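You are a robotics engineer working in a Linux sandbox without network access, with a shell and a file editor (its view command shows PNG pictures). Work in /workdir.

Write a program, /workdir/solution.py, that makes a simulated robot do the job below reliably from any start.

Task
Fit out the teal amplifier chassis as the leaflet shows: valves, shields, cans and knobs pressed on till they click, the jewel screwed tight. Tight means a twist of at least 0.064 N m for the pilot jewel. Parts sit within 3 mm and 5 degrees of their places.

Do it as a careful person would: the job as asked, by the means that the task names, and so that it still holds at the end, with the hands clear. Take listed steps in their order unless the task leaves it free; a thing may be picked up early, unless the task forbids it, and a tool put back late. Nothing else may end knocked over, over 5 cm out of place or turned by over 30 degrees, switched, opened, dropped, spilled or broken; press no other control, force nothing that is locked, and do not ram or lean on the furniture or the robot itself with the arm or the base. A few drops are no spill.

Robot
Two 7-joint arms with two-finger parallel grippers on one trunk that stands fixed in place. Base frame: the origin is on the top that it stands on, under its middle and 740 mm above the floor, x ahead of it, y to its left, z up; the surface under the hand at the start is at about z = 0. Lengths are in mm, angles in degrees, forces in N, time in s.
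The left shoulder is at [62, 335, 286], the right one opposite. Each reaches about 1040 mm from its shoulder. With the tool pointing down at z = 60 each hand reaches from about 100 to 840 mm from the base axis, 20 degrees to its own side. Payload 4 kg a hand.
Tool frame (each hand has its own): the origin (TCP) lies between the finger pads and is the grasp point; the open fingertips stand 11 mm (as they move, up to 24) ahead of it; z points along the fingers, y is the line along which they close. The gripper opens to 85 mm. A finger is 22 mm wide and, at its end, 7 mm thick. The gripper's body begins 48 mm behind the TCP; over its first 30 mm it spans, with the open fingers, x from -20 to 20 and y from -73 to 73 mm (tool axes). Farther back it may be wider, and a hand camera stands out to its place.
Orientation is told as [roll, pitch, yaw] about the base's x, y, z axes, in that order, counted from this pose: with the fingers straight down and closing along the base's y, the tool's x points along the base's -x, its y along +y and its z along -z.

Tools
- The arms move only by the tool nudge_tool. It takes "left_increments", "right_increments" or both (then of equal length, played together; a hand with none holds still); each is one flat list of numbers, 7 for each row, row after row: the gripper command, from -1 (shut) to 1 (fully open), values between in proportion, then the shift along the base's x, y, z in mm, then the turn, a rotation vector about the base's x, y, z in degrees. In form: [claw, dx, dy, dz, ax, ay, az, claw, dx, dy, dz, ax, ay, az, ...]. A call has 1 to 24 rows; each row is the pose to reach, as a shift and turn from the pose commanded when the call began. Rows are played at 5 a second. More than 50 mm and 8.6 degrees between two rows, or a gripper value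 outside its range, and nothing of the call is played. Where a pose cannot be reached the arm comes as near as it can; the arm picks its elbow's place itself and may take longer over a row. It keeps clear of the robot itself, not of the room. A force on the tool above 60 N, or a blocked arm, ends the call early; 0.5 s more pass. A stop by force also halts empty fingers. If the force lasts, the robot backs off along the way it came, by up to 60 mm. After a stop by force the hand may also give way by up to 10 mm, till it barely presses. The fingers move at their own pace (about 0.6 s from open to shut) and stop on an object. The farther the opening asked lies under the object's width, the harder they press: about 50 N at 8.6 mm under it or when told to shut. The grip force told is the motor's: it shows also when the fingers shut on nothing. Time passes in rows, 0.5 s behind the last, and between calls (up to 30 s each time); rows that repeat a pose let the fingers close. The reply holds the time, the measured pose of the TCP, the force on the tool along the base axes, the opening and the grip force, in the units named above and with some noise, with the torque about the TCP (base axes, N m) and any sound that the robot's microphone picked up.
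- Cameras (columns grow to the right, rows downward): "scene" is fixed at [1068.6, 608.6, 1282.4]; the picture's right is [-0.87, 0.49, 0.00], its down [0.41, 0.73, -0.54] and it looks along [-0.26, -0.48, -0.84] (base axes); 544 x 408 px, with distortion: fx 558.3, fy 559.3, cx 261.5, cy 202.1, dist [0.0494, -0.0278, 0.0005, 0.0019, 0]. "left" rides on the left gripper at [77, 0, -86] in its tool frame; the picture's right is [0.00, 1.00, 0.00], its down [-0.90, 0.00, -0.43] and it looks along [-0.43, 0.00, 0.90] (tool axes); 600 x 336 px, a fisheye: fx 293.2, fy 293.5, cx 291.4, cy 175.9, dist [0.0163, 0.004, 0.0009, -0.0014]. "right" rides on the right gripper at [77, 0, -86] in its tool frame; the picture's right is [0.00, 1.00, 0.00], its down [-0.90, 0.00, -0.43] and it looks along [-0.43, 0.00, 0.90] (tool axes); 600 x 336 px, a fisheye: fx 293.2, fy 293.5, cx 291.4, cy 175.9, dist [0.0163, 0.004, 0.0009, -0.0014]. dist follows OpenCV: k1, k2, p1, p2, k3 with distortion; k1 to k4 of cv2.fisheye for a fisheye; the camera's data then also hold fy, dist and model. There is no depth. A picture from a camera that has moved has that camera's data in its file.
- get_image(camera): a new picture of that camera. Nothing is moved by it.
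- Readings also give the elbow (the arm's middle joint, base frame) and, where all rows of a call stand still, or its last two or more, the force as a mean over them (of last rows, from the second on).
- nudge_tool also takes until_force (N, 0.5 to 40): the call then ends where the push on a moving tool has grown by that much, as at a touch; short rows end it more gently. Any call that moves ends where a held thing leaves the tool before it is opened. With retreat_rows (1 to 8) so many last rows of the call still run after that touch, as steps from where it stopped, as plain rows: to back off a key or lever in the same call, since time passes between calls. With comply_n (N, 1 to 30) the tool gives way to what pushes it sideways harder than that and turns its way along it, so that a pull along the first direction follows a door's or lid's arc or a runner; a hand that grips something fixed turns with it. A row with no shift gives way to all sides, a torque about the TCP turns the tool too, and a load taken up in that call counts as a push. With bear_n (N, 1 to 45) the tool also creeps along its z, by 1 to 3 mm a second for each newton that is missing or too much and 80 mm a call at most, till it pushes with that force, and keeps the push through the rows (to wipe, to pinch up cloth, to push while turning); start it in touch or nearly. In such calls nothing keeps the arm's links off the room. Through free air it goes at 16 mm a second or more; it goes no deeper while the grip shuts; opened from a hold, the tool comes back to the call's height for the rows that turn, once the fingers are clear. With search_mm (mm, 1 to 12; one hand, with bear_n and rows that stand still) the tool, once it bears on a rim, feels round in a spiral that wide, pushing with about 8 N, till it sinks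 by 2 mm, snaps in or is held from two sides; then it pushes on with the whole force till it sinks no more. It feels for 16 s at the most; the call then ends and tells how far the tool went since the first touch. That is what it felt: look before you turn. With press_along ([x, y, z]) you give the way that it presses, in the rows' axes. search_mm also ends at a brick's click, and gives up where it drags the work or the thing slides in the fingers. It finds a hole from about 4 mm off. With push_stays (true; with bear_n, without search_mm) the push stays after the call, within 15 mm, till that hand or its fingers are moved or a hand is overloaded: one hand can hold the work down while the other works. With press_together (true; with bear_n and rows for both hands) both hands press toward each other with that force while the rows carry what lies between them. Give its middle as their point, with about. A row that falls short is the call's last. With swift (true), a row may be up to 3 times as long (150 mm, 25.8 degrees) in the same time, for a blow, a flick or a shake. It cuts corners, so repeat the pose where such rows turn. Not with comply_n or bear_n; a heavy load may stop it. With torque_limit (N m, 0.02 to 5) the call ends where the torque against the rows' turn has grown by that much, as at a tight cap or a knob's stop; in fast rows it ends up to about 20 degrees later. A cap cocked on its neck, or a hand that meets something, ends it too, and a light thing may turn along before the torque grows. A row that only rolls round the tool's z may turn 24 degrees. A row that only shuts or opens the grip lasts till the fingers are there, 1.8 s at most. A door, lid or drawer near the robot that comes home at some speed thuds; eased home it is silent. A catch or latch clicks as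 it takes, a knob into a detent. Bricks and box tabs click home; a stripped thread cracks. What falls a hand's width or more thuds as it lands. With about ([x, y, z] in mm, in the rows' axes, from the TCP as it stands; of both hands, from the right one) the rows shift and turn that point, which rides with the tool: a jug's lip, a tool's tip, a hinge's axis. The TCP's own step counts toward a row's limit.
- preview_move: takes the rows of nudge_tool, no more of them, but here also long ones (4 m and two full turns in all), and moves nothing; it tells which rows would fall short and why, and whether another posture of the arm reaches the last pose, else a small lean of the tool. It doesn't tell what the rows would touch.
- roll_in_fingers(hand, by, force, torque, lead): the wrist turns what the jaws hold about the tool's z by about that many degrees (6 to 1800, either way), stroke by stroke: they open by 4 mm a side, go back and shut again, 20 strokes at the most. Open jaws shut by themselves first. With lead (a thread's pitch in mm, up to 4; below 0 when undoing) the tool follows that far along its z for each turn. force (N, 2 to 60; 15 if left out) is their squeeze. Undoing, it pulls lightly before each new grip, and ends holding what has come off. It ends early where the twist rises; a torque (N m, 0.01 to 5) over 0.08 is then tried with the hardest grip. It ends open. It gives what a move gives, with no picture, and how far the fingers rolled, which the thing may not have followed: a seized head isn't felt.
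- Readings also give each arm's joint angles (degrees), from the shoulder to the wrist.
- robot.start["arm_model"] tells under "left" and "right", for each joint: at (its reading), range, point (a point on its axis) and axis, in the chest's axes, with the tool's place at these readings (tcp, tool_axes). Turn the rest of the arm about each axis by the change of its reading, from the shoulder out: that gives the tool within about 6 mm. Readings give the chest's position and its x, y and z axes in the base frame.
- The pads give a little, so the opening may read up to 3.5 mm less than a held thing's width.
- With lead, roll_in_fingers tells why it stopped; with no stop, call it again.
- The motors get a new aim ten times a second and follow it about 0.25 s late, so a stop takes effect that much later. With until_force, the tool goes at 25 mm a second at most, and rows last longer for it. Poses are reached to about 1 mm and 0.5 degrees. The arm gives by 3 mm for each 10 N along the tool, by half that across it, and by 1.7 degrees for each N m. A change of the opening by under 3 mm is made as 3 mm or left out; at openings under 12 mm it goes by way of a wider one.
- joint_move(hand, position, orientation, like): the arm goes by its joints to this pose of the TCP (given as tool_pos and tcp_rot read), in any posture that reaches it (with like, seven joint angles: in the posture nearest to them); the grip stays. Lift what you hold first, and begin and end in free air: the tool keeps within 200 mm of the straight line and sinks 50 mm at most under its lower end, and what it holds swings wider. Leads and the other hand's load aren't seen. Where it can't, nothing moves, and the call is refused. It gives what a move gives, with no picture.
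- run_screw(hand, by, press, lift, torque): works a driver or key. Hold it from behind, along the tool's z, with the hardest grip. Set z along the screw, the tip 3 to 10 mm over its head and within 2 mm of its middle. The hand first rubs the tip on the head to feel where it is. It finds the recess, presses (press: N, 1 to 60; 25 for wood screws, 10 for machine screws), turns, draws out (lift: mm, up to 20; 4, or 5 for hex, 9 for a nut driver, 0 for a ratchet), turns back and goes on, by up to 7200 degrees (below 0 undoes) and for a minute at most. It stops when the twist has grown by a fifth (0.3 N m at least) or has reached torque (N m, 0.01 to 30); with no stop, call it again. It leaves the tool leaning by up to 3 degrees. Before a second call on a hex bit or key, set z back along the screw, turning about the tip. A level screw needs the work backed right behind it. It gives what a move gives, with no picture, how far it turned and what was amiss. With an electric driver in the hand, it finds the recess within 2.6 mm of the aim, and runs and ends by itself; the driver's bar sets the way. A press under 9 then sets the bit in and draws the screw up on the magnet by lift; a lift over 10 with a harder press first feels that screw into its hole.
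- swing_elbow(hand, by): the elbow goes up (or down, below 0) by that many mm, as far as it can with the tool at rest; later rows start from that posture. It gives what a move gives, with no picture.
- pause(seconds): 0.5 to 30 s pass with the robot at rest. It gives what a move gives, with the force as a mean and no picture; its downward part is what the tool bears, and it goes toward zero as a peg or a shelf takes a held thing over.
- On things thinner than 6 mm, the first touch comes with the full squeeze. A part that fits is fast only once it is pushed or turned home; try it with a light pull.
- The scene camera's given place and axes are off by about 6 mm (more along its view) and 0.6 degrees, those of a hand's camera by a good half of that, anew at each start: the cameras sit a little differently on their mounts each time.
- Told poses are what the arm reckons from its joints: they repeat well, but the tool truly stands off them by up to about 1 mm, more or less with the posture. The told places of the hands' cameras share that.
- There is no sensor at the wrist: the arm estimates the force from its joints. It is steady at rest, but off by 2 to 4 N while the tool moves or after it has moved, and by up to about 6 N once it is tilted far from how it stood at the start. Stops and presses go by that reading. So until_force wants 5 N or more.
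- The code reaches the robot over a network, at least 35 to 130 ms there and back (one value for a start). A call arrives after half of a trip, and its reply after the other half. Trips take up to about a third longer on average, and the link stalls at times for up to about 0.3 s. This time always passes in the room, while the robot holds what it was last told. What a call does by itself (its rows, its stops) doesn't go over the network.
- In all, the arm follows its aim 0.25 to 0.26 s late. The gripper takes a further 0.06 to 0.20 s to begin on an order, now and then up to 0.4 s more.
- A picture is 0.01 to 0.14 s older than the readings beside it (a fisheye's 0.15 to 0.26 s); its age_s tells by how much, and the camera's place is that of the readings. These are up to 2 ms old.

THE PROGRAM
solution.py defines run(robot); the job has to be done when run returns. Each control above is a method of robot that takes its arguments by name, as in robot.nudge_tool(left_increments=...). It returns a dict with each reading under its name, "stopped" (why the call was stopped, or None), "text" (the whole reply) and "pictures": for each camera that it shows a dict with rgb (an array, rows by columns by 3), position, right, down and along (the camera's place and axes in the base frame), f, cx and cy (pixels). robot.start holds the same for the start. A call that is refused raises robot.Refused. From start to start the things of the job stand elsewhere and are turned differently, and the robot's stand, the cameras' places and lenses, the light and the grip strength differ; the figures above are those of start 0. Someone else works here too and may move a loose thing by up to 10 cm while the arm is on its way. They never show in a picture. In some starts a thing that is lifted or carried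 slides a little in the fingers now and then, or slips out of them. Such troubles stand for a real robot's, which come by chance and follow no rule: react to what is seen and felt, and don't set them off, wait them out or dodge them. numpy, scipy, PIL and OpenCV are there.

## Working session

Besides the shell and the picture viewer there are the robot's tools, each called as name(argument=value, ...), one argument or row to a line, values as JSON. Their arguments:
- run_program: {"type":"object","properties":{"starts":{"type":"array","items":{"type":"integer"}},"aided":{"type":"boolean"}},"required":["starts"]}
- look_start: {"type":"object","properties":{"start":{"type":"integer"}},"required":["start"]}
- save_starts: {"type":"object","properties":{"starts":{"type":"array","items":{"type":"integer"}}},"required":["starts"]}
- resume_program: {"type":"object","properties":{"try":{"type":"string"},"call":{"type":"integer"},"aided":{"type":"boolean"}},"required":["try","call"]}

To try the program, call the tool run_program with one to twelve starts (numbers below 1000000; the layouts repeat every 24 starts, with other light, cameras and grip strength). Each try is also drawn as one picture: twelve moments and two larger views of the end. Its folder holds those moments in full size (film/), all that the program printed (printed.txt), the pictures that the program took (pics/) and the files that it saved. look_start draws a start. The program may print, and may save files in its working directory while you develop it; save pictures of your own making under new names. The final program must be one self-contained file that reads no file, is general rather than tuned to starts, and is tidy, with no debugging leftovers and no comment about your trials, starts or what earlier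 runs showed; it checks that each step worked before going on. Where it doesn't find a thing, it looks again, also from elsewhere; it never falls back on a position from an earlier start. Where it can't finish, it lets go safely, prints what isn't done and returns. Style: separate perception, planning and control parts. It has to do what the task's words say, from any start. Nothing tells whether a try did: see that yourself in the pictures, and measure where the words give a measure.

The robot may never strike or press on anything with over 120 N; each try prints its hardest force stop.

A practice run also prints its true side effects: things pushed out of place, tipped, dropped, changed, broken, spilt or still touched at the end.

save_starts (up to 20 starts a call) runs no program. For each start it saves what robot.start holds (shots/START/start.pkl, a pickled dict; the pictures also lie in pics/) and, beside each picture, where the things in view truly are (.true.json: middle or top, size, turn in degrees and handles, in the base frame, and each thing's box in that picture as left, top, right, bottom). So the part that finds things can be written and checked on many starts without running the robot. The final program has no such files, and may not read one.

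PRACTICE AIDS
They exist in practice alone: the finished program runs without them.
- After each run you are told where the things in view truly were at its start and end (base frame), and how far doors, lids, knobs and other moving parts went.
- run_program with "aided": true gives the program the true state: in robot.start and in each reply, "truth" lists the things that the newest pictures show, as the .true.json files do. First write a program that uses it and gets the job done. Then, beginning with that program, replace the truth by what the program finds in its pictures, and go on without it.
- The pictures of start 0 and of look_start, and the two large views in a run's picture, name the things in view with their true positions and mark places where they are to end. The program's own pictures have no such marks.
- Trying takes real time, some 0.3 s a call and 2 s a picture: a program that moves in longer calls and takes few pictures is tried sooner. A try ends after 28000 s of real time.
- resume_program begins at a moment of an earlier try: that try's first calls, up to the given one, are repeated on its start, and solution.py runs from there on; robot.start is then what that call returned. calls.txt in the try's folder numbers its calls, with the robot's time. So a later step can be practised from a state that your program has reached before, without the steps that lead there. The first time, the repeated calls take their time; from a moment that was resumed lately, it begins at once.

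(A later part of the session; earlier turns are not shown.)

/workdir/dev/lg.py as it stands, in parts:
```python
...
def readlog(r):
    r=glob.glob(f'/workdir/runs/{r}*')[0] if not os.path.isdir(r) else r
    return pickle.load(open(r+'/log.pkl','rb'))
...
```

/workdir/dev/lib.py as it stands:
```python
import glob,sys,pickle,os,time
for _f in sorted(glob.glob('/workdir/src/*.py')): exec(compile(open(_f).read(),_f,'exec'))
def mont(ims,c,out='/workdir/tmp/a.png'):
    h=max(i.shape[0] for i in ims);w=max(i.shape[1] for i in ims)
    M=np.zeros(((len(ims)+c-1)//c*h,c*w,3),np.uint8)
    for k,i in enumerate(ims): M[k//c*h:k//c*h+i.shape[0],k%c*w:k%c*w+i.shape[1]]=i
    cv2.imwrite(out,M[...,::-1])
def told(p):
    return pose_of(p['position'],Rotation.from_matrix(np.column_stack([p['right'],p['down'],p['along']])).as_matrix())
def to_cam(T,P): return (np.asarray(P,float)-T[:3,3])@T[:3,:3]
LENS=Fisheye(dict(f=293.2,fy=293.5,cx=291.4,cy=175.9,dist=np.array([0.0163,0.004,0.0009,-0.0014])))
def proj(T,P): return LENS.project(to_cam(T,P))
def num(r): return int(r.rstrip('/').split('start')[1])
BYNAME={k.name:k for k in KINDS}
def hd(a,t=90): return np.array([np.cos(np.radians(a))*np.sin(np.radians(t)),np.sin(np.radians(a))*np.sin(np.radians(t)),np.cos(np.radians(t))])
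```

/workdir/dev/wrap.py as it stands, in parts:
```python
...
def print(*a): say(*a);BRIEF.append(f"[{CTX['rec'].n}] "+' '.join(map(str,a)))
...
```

```bash
cd /workdir; cut -c1-260 runs/043_start98/trace.txt | sed -n 1,140p
```

```text
[58 t114]   survey 17 0
[90 t192] chassis [687.5, 78.7] 178.4 50 17
[100 t231] PICK right rectifier valve [474.0, -109.0, 16.0] err [-0.3, -0.8, 0.0] tilt 90/91 sure 3.7 lean 33 grip 60 merit 3.7 -> SEAT
[108 t247]   held err [-1.1, -0.0, -1.0] tilt 0/2 
[108 t247]   refit True [0.2, 0.0] 178.4
[110 t250]   held err [-1.4, -0.0, -0.8] tilt 0/2 
[131 t274]   pushes 4 [-57.0,65.8,68.4]@16/5 [-54.7,66.0,62.2]@15/4 [-55.4,65.0,57.3]@20/3S [-55.4,64.9,57.3]@2/1S
[142 t307] PICK left power valve [555.0, 261.0, 31.0] err [1.5, -0.7, 0.5] tilt 90/91 sure 3.5 lean 45 grip 45 merit 11.2 -> SEAT
[152 t331]   held err [0.1, -0.1, -1.0] tilt 0/1 
[152 t331]   refit True [-0.2, 0.1] 178.4
[154 t334]   held err [0.1, 0.2, -1.2] tilt 0/1 
[166 t348]   pushes 3 [11.8,65.8,62.1]@16/4 [11.9,65.7,57.1]@19/4S [11.9,65.6,57.1]@3/3S
[180 t383] power valve: the part is not where it was
[180 t383]   RECOVER [('left', None, 'heard: snap'), ('right', None, 'heard: snap')]
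[195 t426] PICK right power valve [754.0, -367.0, 18.0] err [-1.1, 0.6, 0.5] tilt 90/91 sure 3.4 lean 0 grip 90 merit 7.1 -> ('LIE', [600.0, -106.0, 30.0])
[205 t447]   held err [-0.8, 0.3, 0.1] tilt 90/91 
[219 t477] PICK left power valve [602.0, -107.0, 30.0] err [1.0, -0.6, 0.5] tilt 90/91 sure 3.5 lean 30 grip 60 merit 10.6 -> SEAT
[231 t501]   held err [-0.2, 1.1, -0.4] tilt 0/1 
[231 t501]   refit True [-0.1, 0.0] 178.4
[234 t506]   held err [0.3, 0.8, -0.5] tilt 0/1 
[244 t517]   pushes 3 [80.3,65.6,62.6]@14/4 [80.2,65.6,57.4]@18/3S [80.2,65.6,57.4]@4/2S
[252 t532] PICK left small valve [613.0, 262.0, 22.0] err [1.1, -0.2, 0.0] tilt 90/89 sure 3.7 lean 30 grip 60 merit 7.8 -> SEAT
[261 t550]   held err [0.1, 0.4, -2.0] tilt 0/1 
[261 t550]   refit True [-0.1, 0.1] 178.4
[263 t554]   held err [0.4, 0.3, -1.7] tilt 0/1 
[274 t567]   pushes 3 [0.7,1.1,56.5]@12/3S [0.7,1.1,56.5]@12/3S [0.7,1.1,56.6]@-2/3S
[282 t589] PICK left small valve [543.0, 396.0, 22.0] err [0.8, 0.4, -0.0] tilt 90/90 sure 3.5 lean 30 grip 60 merit 6.7 -> SEAT
[292 t612]   held err [-0.2, 0.2, -0.4] tilt 0/1 
[292 t612]   refit True [-0.0, 0.0] 178.4
[294 t615]   held err [0.2, -0.1, 0.1] tilt 0/1 
[303 t626]   pushes 3 [62.4,2.1,57.6]@12/2S [62.4,2.1,57.6]@12/2S [62.3,2.0,57.6]@0/1S
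[310 t639] PICK left small valve [676.0, 451.0, 10.0] err [1.0, -0.1, 0.0] tilt 90/90 sure 3.6 lean 0 grip 90 merit 0.8 -> ('LIE', [721.0, 404.0, 22.0])
[320 t659]   held err [-0.0, 1.5, -0.3] tilt 90/90 
[331 t678] PICK left small valve [722.0, 401.0, 22.0] err [0.7, -0.5, -0.0] tilt 90/90 sure 3.4 lean 30 grip 60 merit 5.9 -> SEAT
[340 t696]   held err [0.5, 2.1, 0.1] tilt 0/3 
[340 t696]   refit True [-0.1, 0.1] 178.4
[342 t700]   held err [1.0, 1.4, 0.6] tilt 0/3 
[354 t715]   pushes 3 [124.3,1.4,61.7]@15/3 [124.8,1.5,60.5]@27/6 CAUGHT
[355 t716] small valve: the part is caught
[355 t716]   RECOVER []
[366 t738] PICK right small valve [562.0, 80.0, 93.0] err [-0.6, -0.4, -0.2] tilt 2/2 sure 3.0 lean 2 grip 0 merit 10.6 -> ('UP', [570.0, -76.0, 40.0])
[375 t761]   held err [-0.6, -0.0, -0.7] tilt 0/1 
[386 t781] PICK left small valve [571.0, -74.0, 40.0] err [-1.1, -0.2, -0.5] tilt 0/0 sure 3.5 lean 15 grip 15 merit 13.2 -> SEAT
[398 t808]   held err [0.2, 1.1, 0.2] tilt 0/1 
[398 t808]   refit True [0.1, 0.0] 178.4
[400 t811]   held err [-0.1, 0.3, -0.2] tilt 0/0 
[423 t837]   pushes 5 [121.9,3.3,64.8]@15/2 [123.5,3.8,64.8]@16/1 [124.6,1.1,61.2]@16/4 [124.6,1.2,57.7]@14/3S [124.7,1.2,57.7]@-1/3S
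[433 t861] PICK left valve shield [547.0, 496.0, 13.0] err [0.7, -0.1, 0.5] tilt 90/90 sure 2.5 lean 30 grip 60 merit 7.7 -> SEAT
[444 t887]   held err [0.6, 0.7, -0.2] tilt 0/0 
[444 t887]   refit True [-0.0, -0.0] 178.4
[446 t889]   held err [0.3, 1.2, -0.3] tilt 0/0 
[458 t910]   pushes 3 [0.4,2.6,64.3]@11/6 spiral[0.1,1.8,57.6] [-0.2,2.3,56.1]@22/6S
[470 t943] PICK right valve shield [500.0, -287.0, 13.0] err [-0.4, 0.9, 0.5] tilt 90/90 sure 2.3 lean 15 grip 105 merit 5.1 -> ('LIE', [570.0, -106.0, 26.0])
[474 t953] valve shield: something is in the fingers' way
[474 t953]   RECOVER [('left', None, 'heard: snap'), ('right', "stopped in row 12 (right hand): the force on the tool changed by as much as was asked; the commanded pose now lies on the row's line, as far along as the tool got", '')]
[488 t989] PICK right valve shield [500.0, -287.0, 13.0] err [0.0, 1.1, 0.5] tilt 90/90 sure 2.1 lean 15 grip 105 merit 4.9 -> ('LIE', [570.0, -106.0, 26.0])
[492 t1000] valve shield: something is in the fingers' way
[492 t1000]   RECOVER [('left', None, 'heard: snap')]
[504 t1026] PICK left valve shield [797.0, 428.0, 25.0] err [0.9, -0.2, 0.5] tilt 90/90 sure 1.6 lean 15 grip 105 merit 5.2 -> ('LIE', [751.0, 254.0, 26.0])
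[513 t1049]   held err [-0.3, 0.8, 0.1] tilt 90/90 
[525 t1071] PICK left valve shield [755.0, 254.0, 25.0] err [0.7, -0.9, 0.5] tilt 90/90 sure 2.5 lean 30 grip 60 merit 10.8 -> SEAT
[537 t1094]   held err [0.6, 1.3, -1.0] tilt 0/0 
[537 t1094]   refit True [0.0, 0.2] 178.4
[539 t1096]   held err [0.6, 1.2, -2.2] tilt 0/0 
[551 t1117]   pushes 3 [124.2,2.5,63.1]@12/3 spiral[124.2,0.5,56.8] [124.6,1.3,54.8]@26/7S
[562 t1146] PICK right valve shield [500.0, -287.0, 13.0] err [0.0, 0.9, 0.5] tilt 90/90 sure 2.4 lean 15 grip 105 merit 5.1 -> ('LIE', [570.0, -106.0, 26.0])
[566 t1156] valve shield: something is in the fingers' way
[566 t1156]   RECOVER [('left', None, 'heard: snap'), ('right', "stopped in row 12 (right hand): the force on the tool changed by as much as was asked; the commanded pose now lies on the row's line, as far along as the tool got", '')]
[579 t1190] PICK right valve shield [500.0, -287.0, 13.0] err [-0.1, 1.1, 0.5] tilt 90/90 sure 2.3 lean 15 grip 90 merit 5.0 -> ('LIE', [570.0, -106.0, 26.0])
[590 t1214]   held err [-1.2, 0.1, 0.1] tilt 90/90 
[605 t1249] PICK left valve shield [572.0, -107.0, 25.0] err [0.5, -0.6, 0.5] tilt 90/90 sure 2.6 lean 30 grip 60 merit 11.0 -> SEAT
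[615 t1267]   held err [-0.1, 0.8, -0.6] tilt 0/0 
[615 t1267]   refit True [-0.0, 0.0] 178.4
[617 t1269]   held err [0.2, 0.9, -1.1] tilt 0/0 
[630 t1291]   pushes 3 [62.1,2.5,64.3]@12/4 spiral[62.1,0.6,57.8] [62.3,2.3,55.8]@29/6S
[638 t1312] PICK left capacitor can [644.0, -236.0, 28.0] err [1.2, -1.3, -0.3] tilt 90/91 sure 3.6 lean 30 grip 60 merit 6.3 -> SEAT
[648 t1332]   held err [0.4, 0.6, 1.8] tilt 0/1 
[648 t1332]   refit True [-0.1, -0.1] 178.4
[650 t1336]   held err [-0.4, 0.7, 4.1] tilt 0/1 
[669 t1357]   pushes 4 [-139.9,-4.6,72.9]@16/5 [-139.6,-4.4,63.8]@15/5 [-139.9,-4.0,62.6]@21/7S [-140.0,-3.9,62.6]@5/1S
[670 t1358]   FASTEN capacitor can (-140, -4) top 117
[673 t1369]   refit True [-0.0, 0.1] 178.4
[685 t1386]   pushes 1 143.3@1/3
[696 t1412] PICK right capacitor can [807.0, -254.0, 28.0] err [-1.1, 0.5, -0.2] tilt 90/91 sure 3.6 lean 15 grip 90 merit 5.5 -> ('LIE', [750.0, -211.0, 28.0])
[707 t1436]   held err [-1.2, -0.0, 0.0] tilt 90/91 
[720 t1464] PICK left capacitor can [752.0, -210.0, 28.0] err [1.0, -0.1, -0.2] tilt 90/91 sure 3.5 lean 45 grip 45 merit 9.4 -> SEAT
[730 t1482]   held err [0.2, 0.1, -1.2] tilt 0/1 
[730 t1482]   refit True [-0.1, 0.0] 178.4
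[732 t1486]   held err [0.5, 0.8, -1.8] tilt 0/1 
[754 t1511]   pushes 3 [-72.1,-4.4,57.8]@16/5 [-72.3,-4.0,57.5]@27/5 [-72.4,-3.4,56.6]@29/6S
[763 t1528] PICK left pilot jewel [680.0, -143.0, 23.0]  sure 3.5 lean 30 grip 30 merit 10.4 -> SEAT
[774 t1556]   held  
[774 t1556]   refit True [-0.1, 0.1] 178.4
[776 t1560]   held  
[785 t1570]   pushes 1 [-139.8,-66.5,62.8]@11/6
[786 t1572]   FASTEN pilot jewel (-140, -66) top 81.5
[789 t1578]   refit True [-0.1, 0.1] 178.3
[890 t2007]   rolls 49 1134.0 [(14.0, 3), (9.0, 47), (9.0, 48)]
[898 t2021] PICK left control knob [678.0, 349.0, 22.0] err [0.8, -0.4, -0.0] tilt 0/0 sure 3.4 lean 15 grip 15 merit 12.7 -> SEAT
[908 t2040]   held err [1.1, -0.5, 0.1] tilt 0/0 
[908 t2040]   refit True [0.1, -0.1] 178.4
[910 t2044]   held err [0.4, -0.5, -0.1] tilt 0/0 
[925 t2063]   pushes 3 [-50.9,-62.2,71.5]@10/5 spiral[-49.2,-62.0,61.7] [-50.0,-61.6,59.6]@34/7S
[934 t2077] PICK left control knob [672.0, 298.0, 22.0] err [1.0, -0.3, 0.0] tilt 0/0 sure 3.5 lean 0 grip 0 merit 13.0 -> SEAT
[943 t2095]   held err [0.9, 0.3, 0.3] tilt 0/0 
[943 t2095]   refit True [-0.1, 0.1] 178.3
[945 t2098]   held err [0.9, 1.2, -0.1] tilt 0/0 
[955 t2126] control knob: something is in the part's way
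[955 t2126]   RECOVER []
[955 t2126]   pushes 2 [10.9,-61.7,72.2]@11/2 spiral[10.5,-61.9,72.2]
[1017 t2249]   survey 17 13
[1017 t2249]   FASTEN control knob (12, -62) top 80
[1021 t2264]   refit True [0.6, -0.4] -175.8
[1034 t2283]   pushes 1 100.5@54/6
[1046 t2308] PICK right control knob [798.0, -133.0, 22.0] err [-0.6, 0.6, -0.0] tilt 0/0 sure 3.5 lean 15 grip 15 merit 12.4 -> SEAT
[1054 t2326]   held err [-0.7, 0.2, -0.7] tilt 0/0 
[1054 t2326]   refit True [0.7, -0.2] -175.7
[1056 t2330]   held err [-0.5, 0.6, -0.5] tilt 0/0 
[1073 t2349]   pushes 2 [72.9,-62.7,55.6]@11/4 [73.1,-62.6,54.6]@19/7S
[1085 t2384] PICK right control knob [542.0, -345.0, 12.0] err [-0.9, -0.2, -0.0] tilt 90/93 sure 0.7 lean 30 grip 60 merit 4.5 -> ('UP', [555.0, -61.0, 22.0])
[1097 t2414]   held err [-0.9, 0.1, 0.7] tilt 0/3 
[1114 t2445] PICK left control knob [558.0, -62.0, 22.0] err [1.7, -1.1, -0.0] tilt 0/0 sure 3.4 lean 0 grip 0 merit 13.0 -> SEAT
[1124 t2467]   held err [1.4, 2.0, -0.1] tilt 0/0 
[1124 t2467]   refit True [0.1, 0.1] -175.7
[1126 t2471]   held err [1.7, 2.0, -0.3] tilt 0/0 
[1141 t2488]   pushes 2 [135.3,-61.9,65.2]@11/3 [135.9,-61.0,63.4]@42/9
[1142 t2489]   FASTEN control knob (136, -62) top 80
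[1144 t2492]   refit True [-0.4, 0.1] -175.8
[1148 t2499]   pushes 1 90.3@1/1
[1150 t2501] control knob: the part did not click
[1150 t2501]   RECOVER []
[1152 t2504]   FASTEN control knob (136, -62) top 80
[1154 t2507]   refit True [-0.2, 0.1] -175.8
[1157 t2514]   pushes 1 93.9@4/1
[1158 t2515] control knob: the part did not click
[1158 t2515]   RECOVER []
[1225 t2651]   survey 17 15
[1232 t2669] control knob: no part is at hand
[1232 t2669]   RECOVER []
[1299 t2804]   survey 17 15
```

View /workdir/runs/043_start98/film.png

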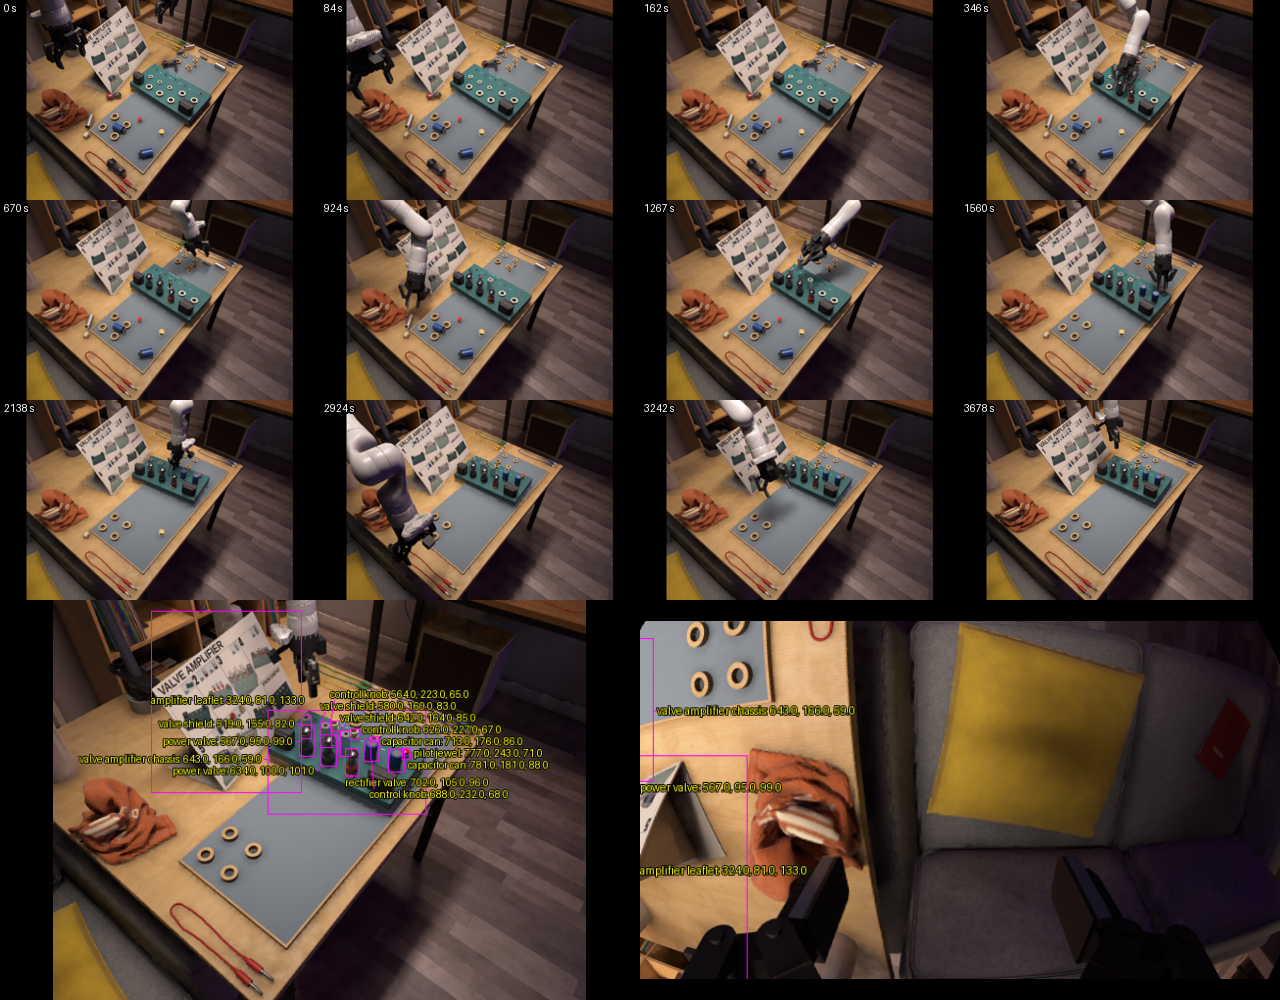

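```bash
cd /workdir/dev && cat lg.py && python3 lg.py 043_start98 945 968 t | cut -c1-420
```

```text
"""lg.py run a b [text]: calls a..b of a recorded run"""
from lib import *
def tool(r,s): return pose_of(r[s+'_tool_pos'],Rotation.from_euler('xyz',r[s+'_tcp_rot'],degrees=True).as_matrix()@TOOL_DOWN)
def readlog(r):
    r=glob.glob(f'/workdir/runs/{r}*')[0] if not os.path.isdir(r) else r
    return pickle.load(open(r+'/log.pkl','rb'))
def rgb_of(e): return cv2.imdecode(e['pic']['jpg'],cv2.IMREAD_COLOR_RGB)
if __name__=='__main__':
    D=readlog(sys.argv[1]);a,b=int(sys.argv[2]),int(sys.argv[3]);last=D['start'];R=lambda v,n=0:np.round(v,n).astype(float if n else int).tolist()
    for e in D['log']:
        r=e['r'];s=e['side']
        if a<=e['n']<=b:
            if 'pic' in e: print(e['n'],s[0],'PIC',e['stack'])
            else:
                k=dict(e['k']);x=''
                if s+'_increments' in k:
                    rows=np.reshape(k.pop(s+'_increments'),(-1,7));T=tool(last,s);G=pose_of(T[:3,3]+rows[-1,1:4],Rotation.from_rotvec(rows[-1,4:],degrees=True).as_matrix()@T[:3,:3]);N=tool(r,s);P=Posture(s,G)
                    x=f"rows {len(rows)} miss {R(N[:3,3]-G[:3,3],1)} {np.linalg.norm(turn_vector(N[:3,:3]@G[:3,:3].T)):.1f} model {R([P.reach,P.swing,P.bend,P.twist])}"
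                print(e['n'],s[0],e['stack'].split('>')[-1],f"t{r['time']:.0f}",R(r[s+'_tool_pos'],1),R(r[s+'_tcp_rot']),x,'J',R(r[s+'_joint angles']),'F',R(r[s+'_force']),'w',r[s+'_width'],k or '',(r['stopped'] or '')[:150])
                if len(sys.argv)>4: print('   ',[l for l in r['text'].splitlines() if not l.startswith(('left_','right_','chest','time'))])
        if 'pic' not in e: last=r
def bench_at(D,n):
    e=[e for e in D['log'] if 'pic' in e and e['n']<=n][-1];b=Bench([]);b.chassis,b.board,b.scenery=e['chassis'],e['board'],e['scenery']
    b.loose=[Body(BYNAME[k],*q) for k,*q in e['loose']];b.fitted=[p for k,xy in e['fitted'] for st in LEAFLET_STEPS for p in st if p.kind.name==k and p.xy==xy];return b
def nearest(D,n,top=4):
    e=D['log'][n-1];s=e['side'];T=tool(e['r'],s);b=bench_at(D,n);sp=hand_spheres(e['r'][s+'_width']);P=apply(T,sp[:,:3]);out=[]
    for so in b.obstacles().solids:
        o=Obstacles();o.solids=[so];d=o.distances(P,sp[:,3],30);k=d.argmin();out.append((round(float(d[k]),1),np.round(so[0][:3,3]).tolist(),so[1].round().tolist(),sp[k].round().tolist(),P[k].round().tolist()))
    for o in sorted(out)[:top]: print(o)
945 l PIC insert>find_mouth>line_up>bring_over>check_held
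946 l dab t2100 [678.8, 140.1, 103.1] [0, 0, -135] rows 2 miss [0.2, -0.3, -0.3] 0.0 model [660, 0, 70, -62] J [19, 56, 6, 53, -6, 71, -59] F [1, -1, 0] w 22.4 {'until_force': 8.0} 
    ["left joints allow a turn about the tool's z of: [260.0, -130.0]", 'stops so far: 1']
947 l dab t2101 [678.8, 140.2, 99.2] [0, 0, -135] rows 3 miss [0.0, 0.1, 0.2] 0.0 model [659, 0, 70, -62] J [19, 57, 6, 53, -6, 70, -59] F [1, -2, 1] w 22.4  
    ["left joints allow a turn about the tool's z of: [260.0, -130.0]", 'stops so far: 1']
948 l dab t2102 [679.2, 140.1, 99.2] [0, 0, -135] rows 3 miss [0.4, -0.1, 3.6] 0.0 model [658, 0, 70, -62] J [19, 57, 6, 53, -6, 70, -59] F [-1, -2, 6] w 22.4  
    ["left joints allow a turn about the tool's z of: [260.0, -130.0]", 'stops so far: 1']
949 l dab t2103 [679.6, 140.1, 99.6] [0, 0, -135] rows 3 miss [0.4, 0.0, 2.6] 0.2 model [659, 0, 70, -62] J [19, 57, 6, 53, -6, 70, -59] F [-1, -2, 9] w 22.4  
    ["left joints allow a turn about the tool's z of: [260.0, -130.0]", 'stops so far: 1']
950 l dab t2104 [679.6, 140.1, 99.6] [0, 0, -135] rows 3 miss [0.0, 0.0, 2.1] 0.0 model [658, 0, 70, -62] J [19, 57, 6, 53, -6, 70, -59] F [-3, -2, 12] w 22.4  
    ["left joints allow a turn about the tool's z of: [260.0, -130.0]", 'stops so far: 1']
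951 l dab t2121 [679.9, 140.5, 99.6] [1, 0, -135] rows 5 miss [0.3, 0.4, 0.0] 0.4 model [659, 0, 70, -62] J [19, 56, 6, 54, -6, 69, -59] F [0, -2, 8] w 22.4 {'bear_n': 10.0, 'search_mm': 4, 'press_along': [0, 0, -1]} 
    ["left joints allow a turn about the tool's z of: [260.0, -130.0]", 'the left tool went since the first touch: [0.3, 0.4, 0.0]', 'stops so far: 1']
952 l lift t2123 [678.4, 141.9, 96.4] [0, 0, -135] rows 5 miss [-1.5, 1.4, -7.2] 0.4 model [658, 0, 70, -62] J [19, 57, 6, 54, -6, 69, -59] F [1, -3, -1] w 22.4 {'until_force': np.float64(19.4)} 
    ["left joints allow a turn about the tool's z of: [260.0, -130.0]", 'stops so far: 1']
953 l dab t2123 [678.2, 141.2, 97.1] [0, 0, -135] rows 1 miss [1.9, 0.2, 0.7] 0.5 model [658, 0, 70, -63] J [20, 57, 6, 54, -6, 70, -59] F [4, -2, -1] w 22.4 {'until_force': 8.0} 
    ["left joints allow a turn about the tool's z of: [260.0, -130.0]", 'stops so far: 1']
954 l lift t2124 [678.1, 141.4, 91.9] [0, 0, -135] rows 2 miss [-0.5, -1.4, 1.3] 0.4 model [655, 0, 68, -63] J [20, 57, 7, 54, -6, 69, -59] F [3, -2, 1] w 22.4  
    ["left joints allow a turn about the tool's z of: [260.0, -130.0]", 'stops so far: 1']
955 l lift t2126 [678.2, 141.4, 96.1] [0, 0, -135] rows 6 miss [0.1, 0.0, -2.9] 0.0 model [658, 0, 70, -63] J [20, 57, 7, 54, -6, 70, -59] F [4, -3, -4] w 22.4 {'until_force': np.float64(13.1)} 
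    ["left joints allow a turn about the tool's z of: [260.0, -130.0]", 'stops so far: 1']
956 l travel t2128 [679.9, 144.5, 89.2] [8, -3, -167] rows 12 miss [-10.8, -94.7, 32.9] 16.0 model [642, 0, 63, -9] J [12, 57, -2, 56, -8, 67, -23] F [1, -3, 0] w 23.1  stopped in row 9 (left hand): the arm was blocked; the commanded pose is now the measured one
    ["left joints allow a turn about the tool's z of: [220.0, -170.0]", 'stops so far: 2', 'stopped in row 9 (left hand): the arm was blocked; the commanded pose is now the measured one']
957 l travel t2132 [679.6, 153.5, 87.2] [-8, -8, -83] rows 24 miss [-86.0, -85.5, 22.8] 54.5 model [716, 0, 82, -158] J [17, 62, 17, 46, -25, 80, -98] F [-5, -1, 2] w 22.8  stopped in row 17 (left hand): the arm was blocked; the commanded pose is now the measured one
    ["left joints allow a turn about the tool's z of: [300.0, -80.0]", 'stops so far: 3', 'stopped in row 17 (left hand): the arm was blocked; the commanded pose is now the measured one']
958 l travel t2137 [622.2, 222.1, 83.8] [0, 0, -180] rows 20 miss [6.5, -17.1, 19.4] 0.7 model [570, 0, 52, -10] J [10, 48, -1, 77, 0, 55, -11] F [1, -18, 26] w 22.4  
    ["left joints allow a turn about the tool's z of: [220.0, -200.0]", 'heard: snap', 'stops so far: 3']
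959 l travel t2138 [622.0, 222.1, 83.4] [1, 1, 180] rows 7 miss [6.3, -17.1, 19.0] 1.5 model [570, 0, 52, -10] J [10, 47, -1, 78, 0, 54, -10] F [-2, 0, 3] w 22.4  stopped in row 6 (left hand): the force on the tool passed its limit at 62 N (the readings are from after the stop); the commanded pose is now the mea
    ["left joints allow a turn about the tool's z of: [220.0, -200.0]", 'stops so far: 4, the hardest at 62 N', 'stopped in row 6 (left hand): the force on the tool passed its limit at 62 N (the readings are from after the stop); the commanded pose is now the measured one']
960 l travel t2140 [640.8, 232.5, 82.9] [3, -10, -180] rows 9 miss [-95.0, -66.5, 18.5] 10.9 model [682, 0, 72, -3] J [7, 57, 0, 56, -4, 76, -6] F [26, 8, -5] w 22.8  stopped in row 7 (left hand): the arm was blocked; the commanded pose is now the measured one
    ["left joints allow a turn about the tool's z of: [210.0, -190.0]", 'stops so far: 5, the hardest at 62 N', 'stopped in row 7 (left hand): the arm was blocked; the commanded pose is now the measured one']
961 l travel t2142 [667.3, 276.9, 75.8] [4, -7, -179] rows 10 miss [-53.6, -82.1, 11.4] 8.5 model [667, 0, 69, 2] J [3, 58, 2, 55, -6, 74, -2] F [1, 26, -4] w 0.0  stopped in row 7 (left hand): the force on the tool passed its limit at 60 N (the readings are from after the stop); the commanded pose is now the mea
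    ["left joints allow a turn about the tool's z of: [200.0, -190.0]", 'stops so far: 6, the hardest at 62 N', 'stopped in row 7 (left hand): the force on the tool passed its limit at 60 N (the readings are from after the stop); the commanded pose is now the measured one']
962 l free_hand t2144 [667.5, 277.0, 77.5] [4, -7, -178] rows 2 miss [0.2, 0.1, 1.7] 0.4 model [653, -5, 74, -3] J [4, 58, 2, 55, -6, 74, -2] F [0, -1, 4] w 29.9  
    ["left joints allow a turn about the tool's z of: [200.0, -200.0]", 'stops so far: 6, the hardest at 62 N']
963 l free_hand t2146 [667.0, 251.3, 169.5] [6, -7, 180] rows 6 miss [-0.5, -25.7, 2.0] 2.4 model [672, -4, 85, -4] J [4, 53, 1, 48, -7, 85, -3] F [2, -1, -1] w 29.9  
    ["left joints allow a turn about the tool's z of: [200.0, -190.0]", 'stops so far: 6, the hardest at 62 N']
964 l survey t2147 [667.0, 251.3, 169.2] [6, -7, 180] rows 2 miss [0.0, 0.0, -0.3] 0.0 model [672, -6, 85, -4] J [4, 53, 1, 48, -7, 85, -3] F [2, -1, -1] w 85.3  
    ["left joints allow a turn about the tool's z of: [200.0, -190.0]", 'stops so far: 6, the hardest at 62 N']
965 l travel t2150 [755.2, 409.3, 259.4] [-3, 11, 179] rows 11 miss [-0.5, 0.3, 0.3] 0.3 model [696, 1, 80, 6] J [-5, 50, 4, 38, -2, 80, 8] F [0, 0, 1] w 85.3  
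    ["left joints allow a turn about the tool's z of: [180.0, -190.0]", 'stops so far: 6, the hardest at 62 N']
966 l PIC recover>survey>look
967 l travel t2152 [762.8, 254.5, 259.7] [0, 10, 180] rows 10 miss [0.1, -0.4, 0.3] 0.4 model [706, 1, 84, -7] J [8, 54, 4, 31, -2, 85, -5] F [1, 0, 0] w 85.3  
    ["left joints allow a turn about the tool's z of: [190.0, -180.0]", 'stops so far: 6, the hardest at 62 N']
968 l PIC recover>survey>look
```

```bash
cd /workdir && cat src/d1_routes.py src/d3_planner.py; cd dev; python3 - <<'E'
from lg import *
D=readlog('043_start98')
for n in (956,957,958):
    print(np.reshape(D['log'][n-1]['k']['left_increments'],(-1,7))[:,1:].round(0).astype(int).tolist())
E
```

```text
def split_turn(rotation):
    """A tool's orientation as a lean from straight down (a rotation vector) after a turn about the vertical."""
    z = rotation[:, 2]
    lean = unit(np.cross(-UP, z)) * angle_between(-UP, z)
    level = Rotation.from_rotvec(-lean, degrees=True).as_matrix() @ rotation @ TOOL_DOWN
    return lean, heading_of(level[:, 0])


def glide(start, goal, step=12.0, turn_step=2.4, extra_turns=0):
    """Poses from start (left out) to goal in a straight line, with so many whole extra turns about the vertical."""
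    (lean_a, yaw_a), (lean_b, yaw_b) = split_turn(start[:3, :3]), split_turn(goal[:3, :3])
    yaw = wrap(yaw_b - yaw_a) + 360 * extra_turns
    shift = goal[:3, 3] - start[:3, 3]
    count = int(np.ceil(max(np.linalg.norm(shift) / step, np.hypot(yaw, 1.15 * np.linalg.norm(lean_b - lean_a)) / turn_step, 1)))
    share = np.arange(1, count + 1) / count
    leans = Rotation.from_rotvec(lean_a + share[:, None] * (lean_b - lean_a), degrees=True).as_matrix()
    return pose_of(start[:3, 3] + share[:, None] * shift, leans @ turn(UP, yaw_a + share * yaw) @ TOOL_DOWN)


def within_reach(side, poses, reach=LONGEST_REACH):
    """The poses, drawn level toward the shoulder till the wrist is within some reach of it."""
    span = Posture(side, poses).wrist - SHOULDERS[side]
    level = span * (1 - UP)
    excess = np.linalg.norm(level, axis=-1) - np.sqrt(np.maximum(reach ** 2 - span[..., 2] ** 2, 0))
    return shifted(poses, -unit(level) * np.maximum(excess, 0)[..., None])


def twists_along(side, poses, twist):
    """The last joint's angle along a path that begins with it at `twist`."""
    return twist + np.cumsum(wrap(np.diff(Posture(side, poses).twist, prepend=twist)))


def legs_through(side, corners, twist):
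    """Glides from corner to corner that turn the way round that the last joint allows, and that joint's angles."""
    legs, twists = [], [twist]
    for start, goal in itertools.pairwise(corners):
        turns = round(twists_along(side, glide(start, goal), twists[-1])[-1] / 360)
        legs.append(within_reach(side, glide(start, goal, extra_turns=turns)))
        twists.extend(twists_along(side, legs[-1], twists[-1]))
    return legs, np.array(twists)


def plan_route(side, start, goal, twist, spheres, obstacles):
    """Legs of a free way from start to goal, as low as may be: up, across and down. None if there is none.

    Where the straight way across strains the arm, the route passes a point halfway with the tool upright.
    """
    ends = np.array([start, goal])
    needed = arm_gap(side, ends, spheres, obstacles) - 0.5
    enough_ease, routes = min(Posture(side, ends).ease.min(), 0) - 2, []
    for detour, rise in itertools.product((False, True), (0, 25, 50, 80, 120, 170, 230, 300)):
        corners = list(shifted(ends, UP * np.maximum(ends[:, 2, 3].min() + rise - ends[:, 2, 3], 0)[:, None]))
        if detour:
            across = np.concatenate(legs_through(side, corners, twist)[0])
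            middle = across[len(across) // 2]
            corners.insert(1, within_reach(side, pose_of(middle[:3, 3], turn(UP, split_turn(middle[:3, :3])[1]) @ TOOL_DOWN), 640))
        legs, twists = legs_through(side, [start, *corners, goal], twist)
        path = np.concatenate(legs)
        away = np.linalg.norm(path[:, None, :3, 3] - ends[:, :3, 3], axis=-1)
        gaps, wanted = arm_gap(side, path, spheres, obstacles), np.minimum((needed + np.maximum(away - 40, 0) / 8).min(axis=1), 12)
        if np.all(gaps >= np.minimum(wanted, wanted / 3)):
            ease = min(Posture(side, path).ease.min(), 172 - abs(twists[1:]).max(), enough_ease)
            routes.append((ease + min((gaps - wanted).min(), 0), legs))
            if routes[-1][0] >= enough_ease:
                break
    return max(routes, key=lambda route: route[0])[1] if routes else None


def camera_aimed(target, direction, distance, yaw):
    """The tool pose whose camera sees the target from a direction, at the middle of the picture's free part."""
    rotation = turn(UP, yaw) @ TOOL_DOWN
    sight = rotation @ CAMERA_IN_TOOL[:3, :3] @ unit([0, -0.12, 1])
    lean = unit(np.cross(sight, -direction)) * angle_between(sight, -direction)[..., None]
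    rotation = Rotation.from_rotvec(lean, degrees=True).as_matrix() @ rotation
    return pose_of(target + np.asarray(distance)[..., None] * direction - rotation @ CAMERA_IN_TOOL[:3, 3], rotation)


def plan_look(side, start, target, wanted, distance, spheres, obstacles, used=()):
    """A tool pose near `start` that shows the target from about the wanted direction, and not from a used one.

    Returns the pose, the direction and the camera's distance, or None.
    """
    azimuth, slant, yaw, stretch = np.array(list(itertools.product(range(0, 360, 20), (8, 22, 36, 48), range(0, 360, 30), (1, 1.25)))).T
    directions = turn(UP, azimuth) @ turn([0, 1, 0], slant) @ UP
    poses = camera_aimed(target, directions, distance * stretch, yaw)
    turning = np.linalg.norm(turn_vector(poses[:, :3, :3] @ start[:3, :3].T), axis=1)
    lean = angle_between(poses[:, :3, 2], -UP)
    cost = angle_between(directions, wanted) + turning / 10 + 60 * (stretch - 1) + lean / 8
    for direction in used:
        cost += 3 * np.maximum(32 - angle_between(directions, direction), 0)
    order = np.argsort(cost)
    order = order[(Posture(side, poses[order]).ease > 5) & (lean[order] < 52)]
    for batch in np.array_split(order, 8):
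        ends = np.linspace(0.15, 0.9, 12)[:, None] * distance * directions[batch, None]
        free = (arm_gap(side, poses[batch], spheres, obstacles) > 13) & (obstacles.distances(target + ends, 0).min(axis=1) > -8)
        free[free] = is_open_above(poses[batch[free]], spheres + [0, 0, 0, 12], obstacles)
        if free.any():
            best = batch[np.argmax(free)]
            return poses[best], directions[best], distance * stretch[best]
    return None


@dataclass
class Move:
    """One arm takes a part by a grasp and carries it to a goal: its seat on the chassis, or a stop on the board."""
    merit: float
    side: str
    part: Body
    grasp: np.ndarray
    goal: Body
    final: bool


def hover_for(kind):
    """How high over its seat a part is clear of what it goes on."""
    return 66.0 if kind is SHIELD else 22.0


class Planner:
    """Chooses the next move. A part that cannot go straight to its seat is first stood up, or laid down another way.

    `balked` holds the points where a grasp has failed.
    """

    GOOD_MERIT = 9.0
    COST_OF_STOP = 3.0

    def __init__(self, bench):
        self.bench, self.balked = bench, []
        self.chance = np.random.default_rng(0)

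    def free_spots(self, part, near, room, count):
        """Well spaced points on the board with some room round them: the roomy ones and those near a point first."""
        grid = apply(self.bench.board, [(x, y, BOARD_TOP) for x in range(-135, 136, 15) for y in range(-345, 346, 15)])
        free = self.bench.obstacles(part, floor=False).distances(grid + 6 * UP, 0, room + 35)
        cost = np.where(free > room, np.linalg.norm(grid - near, axis=1) / 8 - free, np.inf)
        spots = []
        while len(spots) < count and np.isfinite(cost.min()):
            spots.append(grid[np.argmin(cost)])
            cost[np.linalg.norm(grid - spots[-1], axis=1) < 60] = np.inf
        return spots

    def upright_stops(self, part, near):
        return [standing(part.kind, spot) for spot in self.free_spots(part, near, part.kind.radius + 12, 8)]

    def lying_stops(self, part, near):
        """Places to lay a part, with its foot toward each of some headings."""
        spots = self.free_spots(part, near, part.kind.length / 2 + 10, 5)
        return [lying(part.kind, spot, heading) for spot in spots for heading in (180, 120, 240, 60, 300, 0)]

    def stops_for(self, part):
        """Places to put a held part out of the way: upright, lying, or else as it hangs."""
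        middle = self.bench.board[:3, 3] + (part.centre - self.bench.board[:3, 3]) * [0, 1, 0]
        lift = abs(part.axis[2]) * part.kind.length / 2 + np.hypot(*part.axis[:2]) * part.kind.radius
        hanging = [Body(part.kind, spot + UP * lift, part.axis) for spot in self.free_spots(part, middle, part.kind.length / 2 + 10, 5)]
        return self.upright_stops(part, middle) + self.lying_stops(part, middle) + hanging

    def move_for(self, part, place, doubt=0.0):
        """The first move of the best chain that brings a part to a place, or None. Doubt varies the choice of grip."""
        obstacles, seat = self.bench.obstacles(part), self.bench.seat(place)
        grips, firmness = grips_of(part.kind)
        firmness = firmness + doubt * self.chance.standard_normal(len(grips))
        here = Holds(part, grips, obstacles)
        if max(merit.max() for merit in here.merit.values()) == -np.inf:
            return None

        def chain(start, target, outlook, cost):
            """A chain is as good as its worst move, less a cost for each stop."""
            merit, side, grip = start.link(target, firmness)
            return Move(min(merit, outlook) + merit / 50 - cost, side, part, start.poses[side][grip], target.body, cost == 0)

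        targets = [(Holds(seat, grips, obstacles, hover_for(place.kind) + 10), np.inf, 0)]
        best, near = chain(here, *targets[0]), (part.centre + seat.centre) / 2
        best.merit -= 0 if part.rests_flat else 2 * self.COST_OF_STOP
        for tier, stops in enumerate((self.upright_stops, self.lying_stops), 1):
            if best.merit > self.GOOD_MERIT - (tier - 1) * 2 * self.COST_OF_STOP:
                break
            onward = list(targets)
            for stop in stops(part, near):
                there = Holds(stop, grips, obstacles)
                outlook = max(chain(there, *target).merit for target in onward)
                if outlook > -np.inf:
                    targets.append((there, outlook, self.COST_OF_STOP + (tier - 1)))
                    best = max(best, chain(here, *targets[-1]), key=lambda move: move.merit)
                    if best.merit > self.GOOD_MERIT - tier * self.COST_OF_STOP + 1:
                        break
        return best if best.merit > -np.inf else None

    def move_aside(self, part, grips, firmness):
        """The best move that takes a part, with one of some grips, to a roomy place on the board, or None."""
        obstacles = self.bench.obstacles(part)
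        here = Holds(part, grips, obstacles)
        links = [(*here.link(Holds(stop, grips, obstacles), firmness), stop) for stop in self.stops_for(part)]
        merit, side, grip, stop = max(links, key=lambda link: link[0], default=(-np.inf, None, None, None))
        return Move(merit / 10, side, part, here.poses[side][grip], stop, False) if merit > -np.inf else None

    def move_of(self, part, place, doubt):
        """A move toward the place, or aside for a part of another kind. One that is hemmed in is taken by its ends."""
        failures = sum(np.linalg.norm(point - part.centre) < 15 for point in self.balked)
        ways = [lambda: self.move_for(part, place, doubt) if part.kind is place.kind else self.move_aside(part, *grips_of(part.kind))]
        if part.kind.length + WIDE_MARGIN < FULL_OPENING:
            ways.insert(0 if failures % 3 == 2 else 1, lambda: self.move_aside(part, *end_grips_of(part.kind)))
        return next(filter(None, (way() for way in ways)), None)

    def next_move(self, place, doubt, favoured):
        """The next move toward filling a place, or None. Parts astray on the deck come first, parts in the way last."""
        parts = [body for body in self.bench.loose if body.kind in PART_KINDS]
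        wanted = [part for part in parts if part.kind is place.kind]
        astray = [part for part in parts if self.bench.is_over_deck(part.centre)]
        in_the_way = [part for part in parts if part not in wanted
                      and any(np.linalg.norm(part.centre - other.centre) < 40 + (part.kind.length + other.kind.length) / 2
                              for other in wanted)]
        for group in (astray, wanted, in_the_way):
            if moves := [move for part in group if (move := self.move_of(part, place, doubt))]:
                return max(moves, key=lambda move: move.merit + 3 * (move.part in favoured))
        return None
[[0, 0, -8, 0, 0, 0], [0, 0, -8, 0, 0, 0], [1, 5, -10, 0, 0, -2], [3, 21, -15, 0, 0, -10], [5, 36, -20, 0, 0, -17], [7, 52, -25, 0, 0, -24], [9, 67, -30, 0, 0, -31], [11, 82, -35, 0, 0, -38], [13, 98, -40, 0, 0, -45], [13, 98, -40, 0, 0, -45], [13, 98, -40, 0, 0, -45], [13, 98, -40, 0, 0, -45]]
[[0, 0, 0, 0, 0, 0], [0, 0, 0, 0, 0, 0], [1, 2, 0, 0, 0, 2], [6, 7, -2, 1, 1, 9], [10, 11, -3, 1, 2, 16], [15, 16, -4, 2, 3, 23], [19, 21, -6, 2, 4, 30], [24, 26, -7, 3, 4, 37], [28, 31, -8, 3, 5, 44], [33, 36, -9, 4, 6, 51], [37, 41, -11, 4, 6, 59], [41, 46, -12, 5, 7, 66], [46, 50, -13, 5, 7, 73], [50, 55, -15, 5, 8, 80], [55, 60, -16, 6, 8, 87], [59, 65, -17, 6, 8, 94], [64, 70, -18, 6, 9, 101], [68, 75, -20, 6, 9, 108], [72, 80, -21, 6, 9, 115], [77, 85, -22, 6, 9, 122], [81, 90, -24, 6, 9, 129], [86, 94, -25, 5, 9, 136], [86, 94, -25, 5, 9, 136], [86, 94, -25, 5, 9, 136]]
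[[0, 0, 2, 0, 0, 0], [0, 0, 2, 0, 0, 0], [-3, 4, 2, 0, -1, -5], [-8, 10, 2, 0, -3, -12], [-12, 17, 2, 0, -4, -19], [-17, 23, 2, 0, -5, -26], [-22, 29, 2, 0, -7, -33], [-26, 36, 2, 0, -8, -40], [-31, 42, 2, 0, -9, -47], [-36, 48, 2, 0, -10, -54], [-41, 54, 2, 0, -11, -61], [-45, 61, 2, 0, -11, -68], [-50, 67, 2, 0, -12, -75], [-55, 73, 2, 0, -12, -82], [-59, 79, 2, 1, -13, -89], [-64, 86, 2, 1, -13, -96], [-64, 86, 2, 1, -13, -96], [-64, 86, -14, 1, -13, -96], [-64, 86, -23, 1, -13, -96], [-64, 86, -23, 1, -13, -96]]
```

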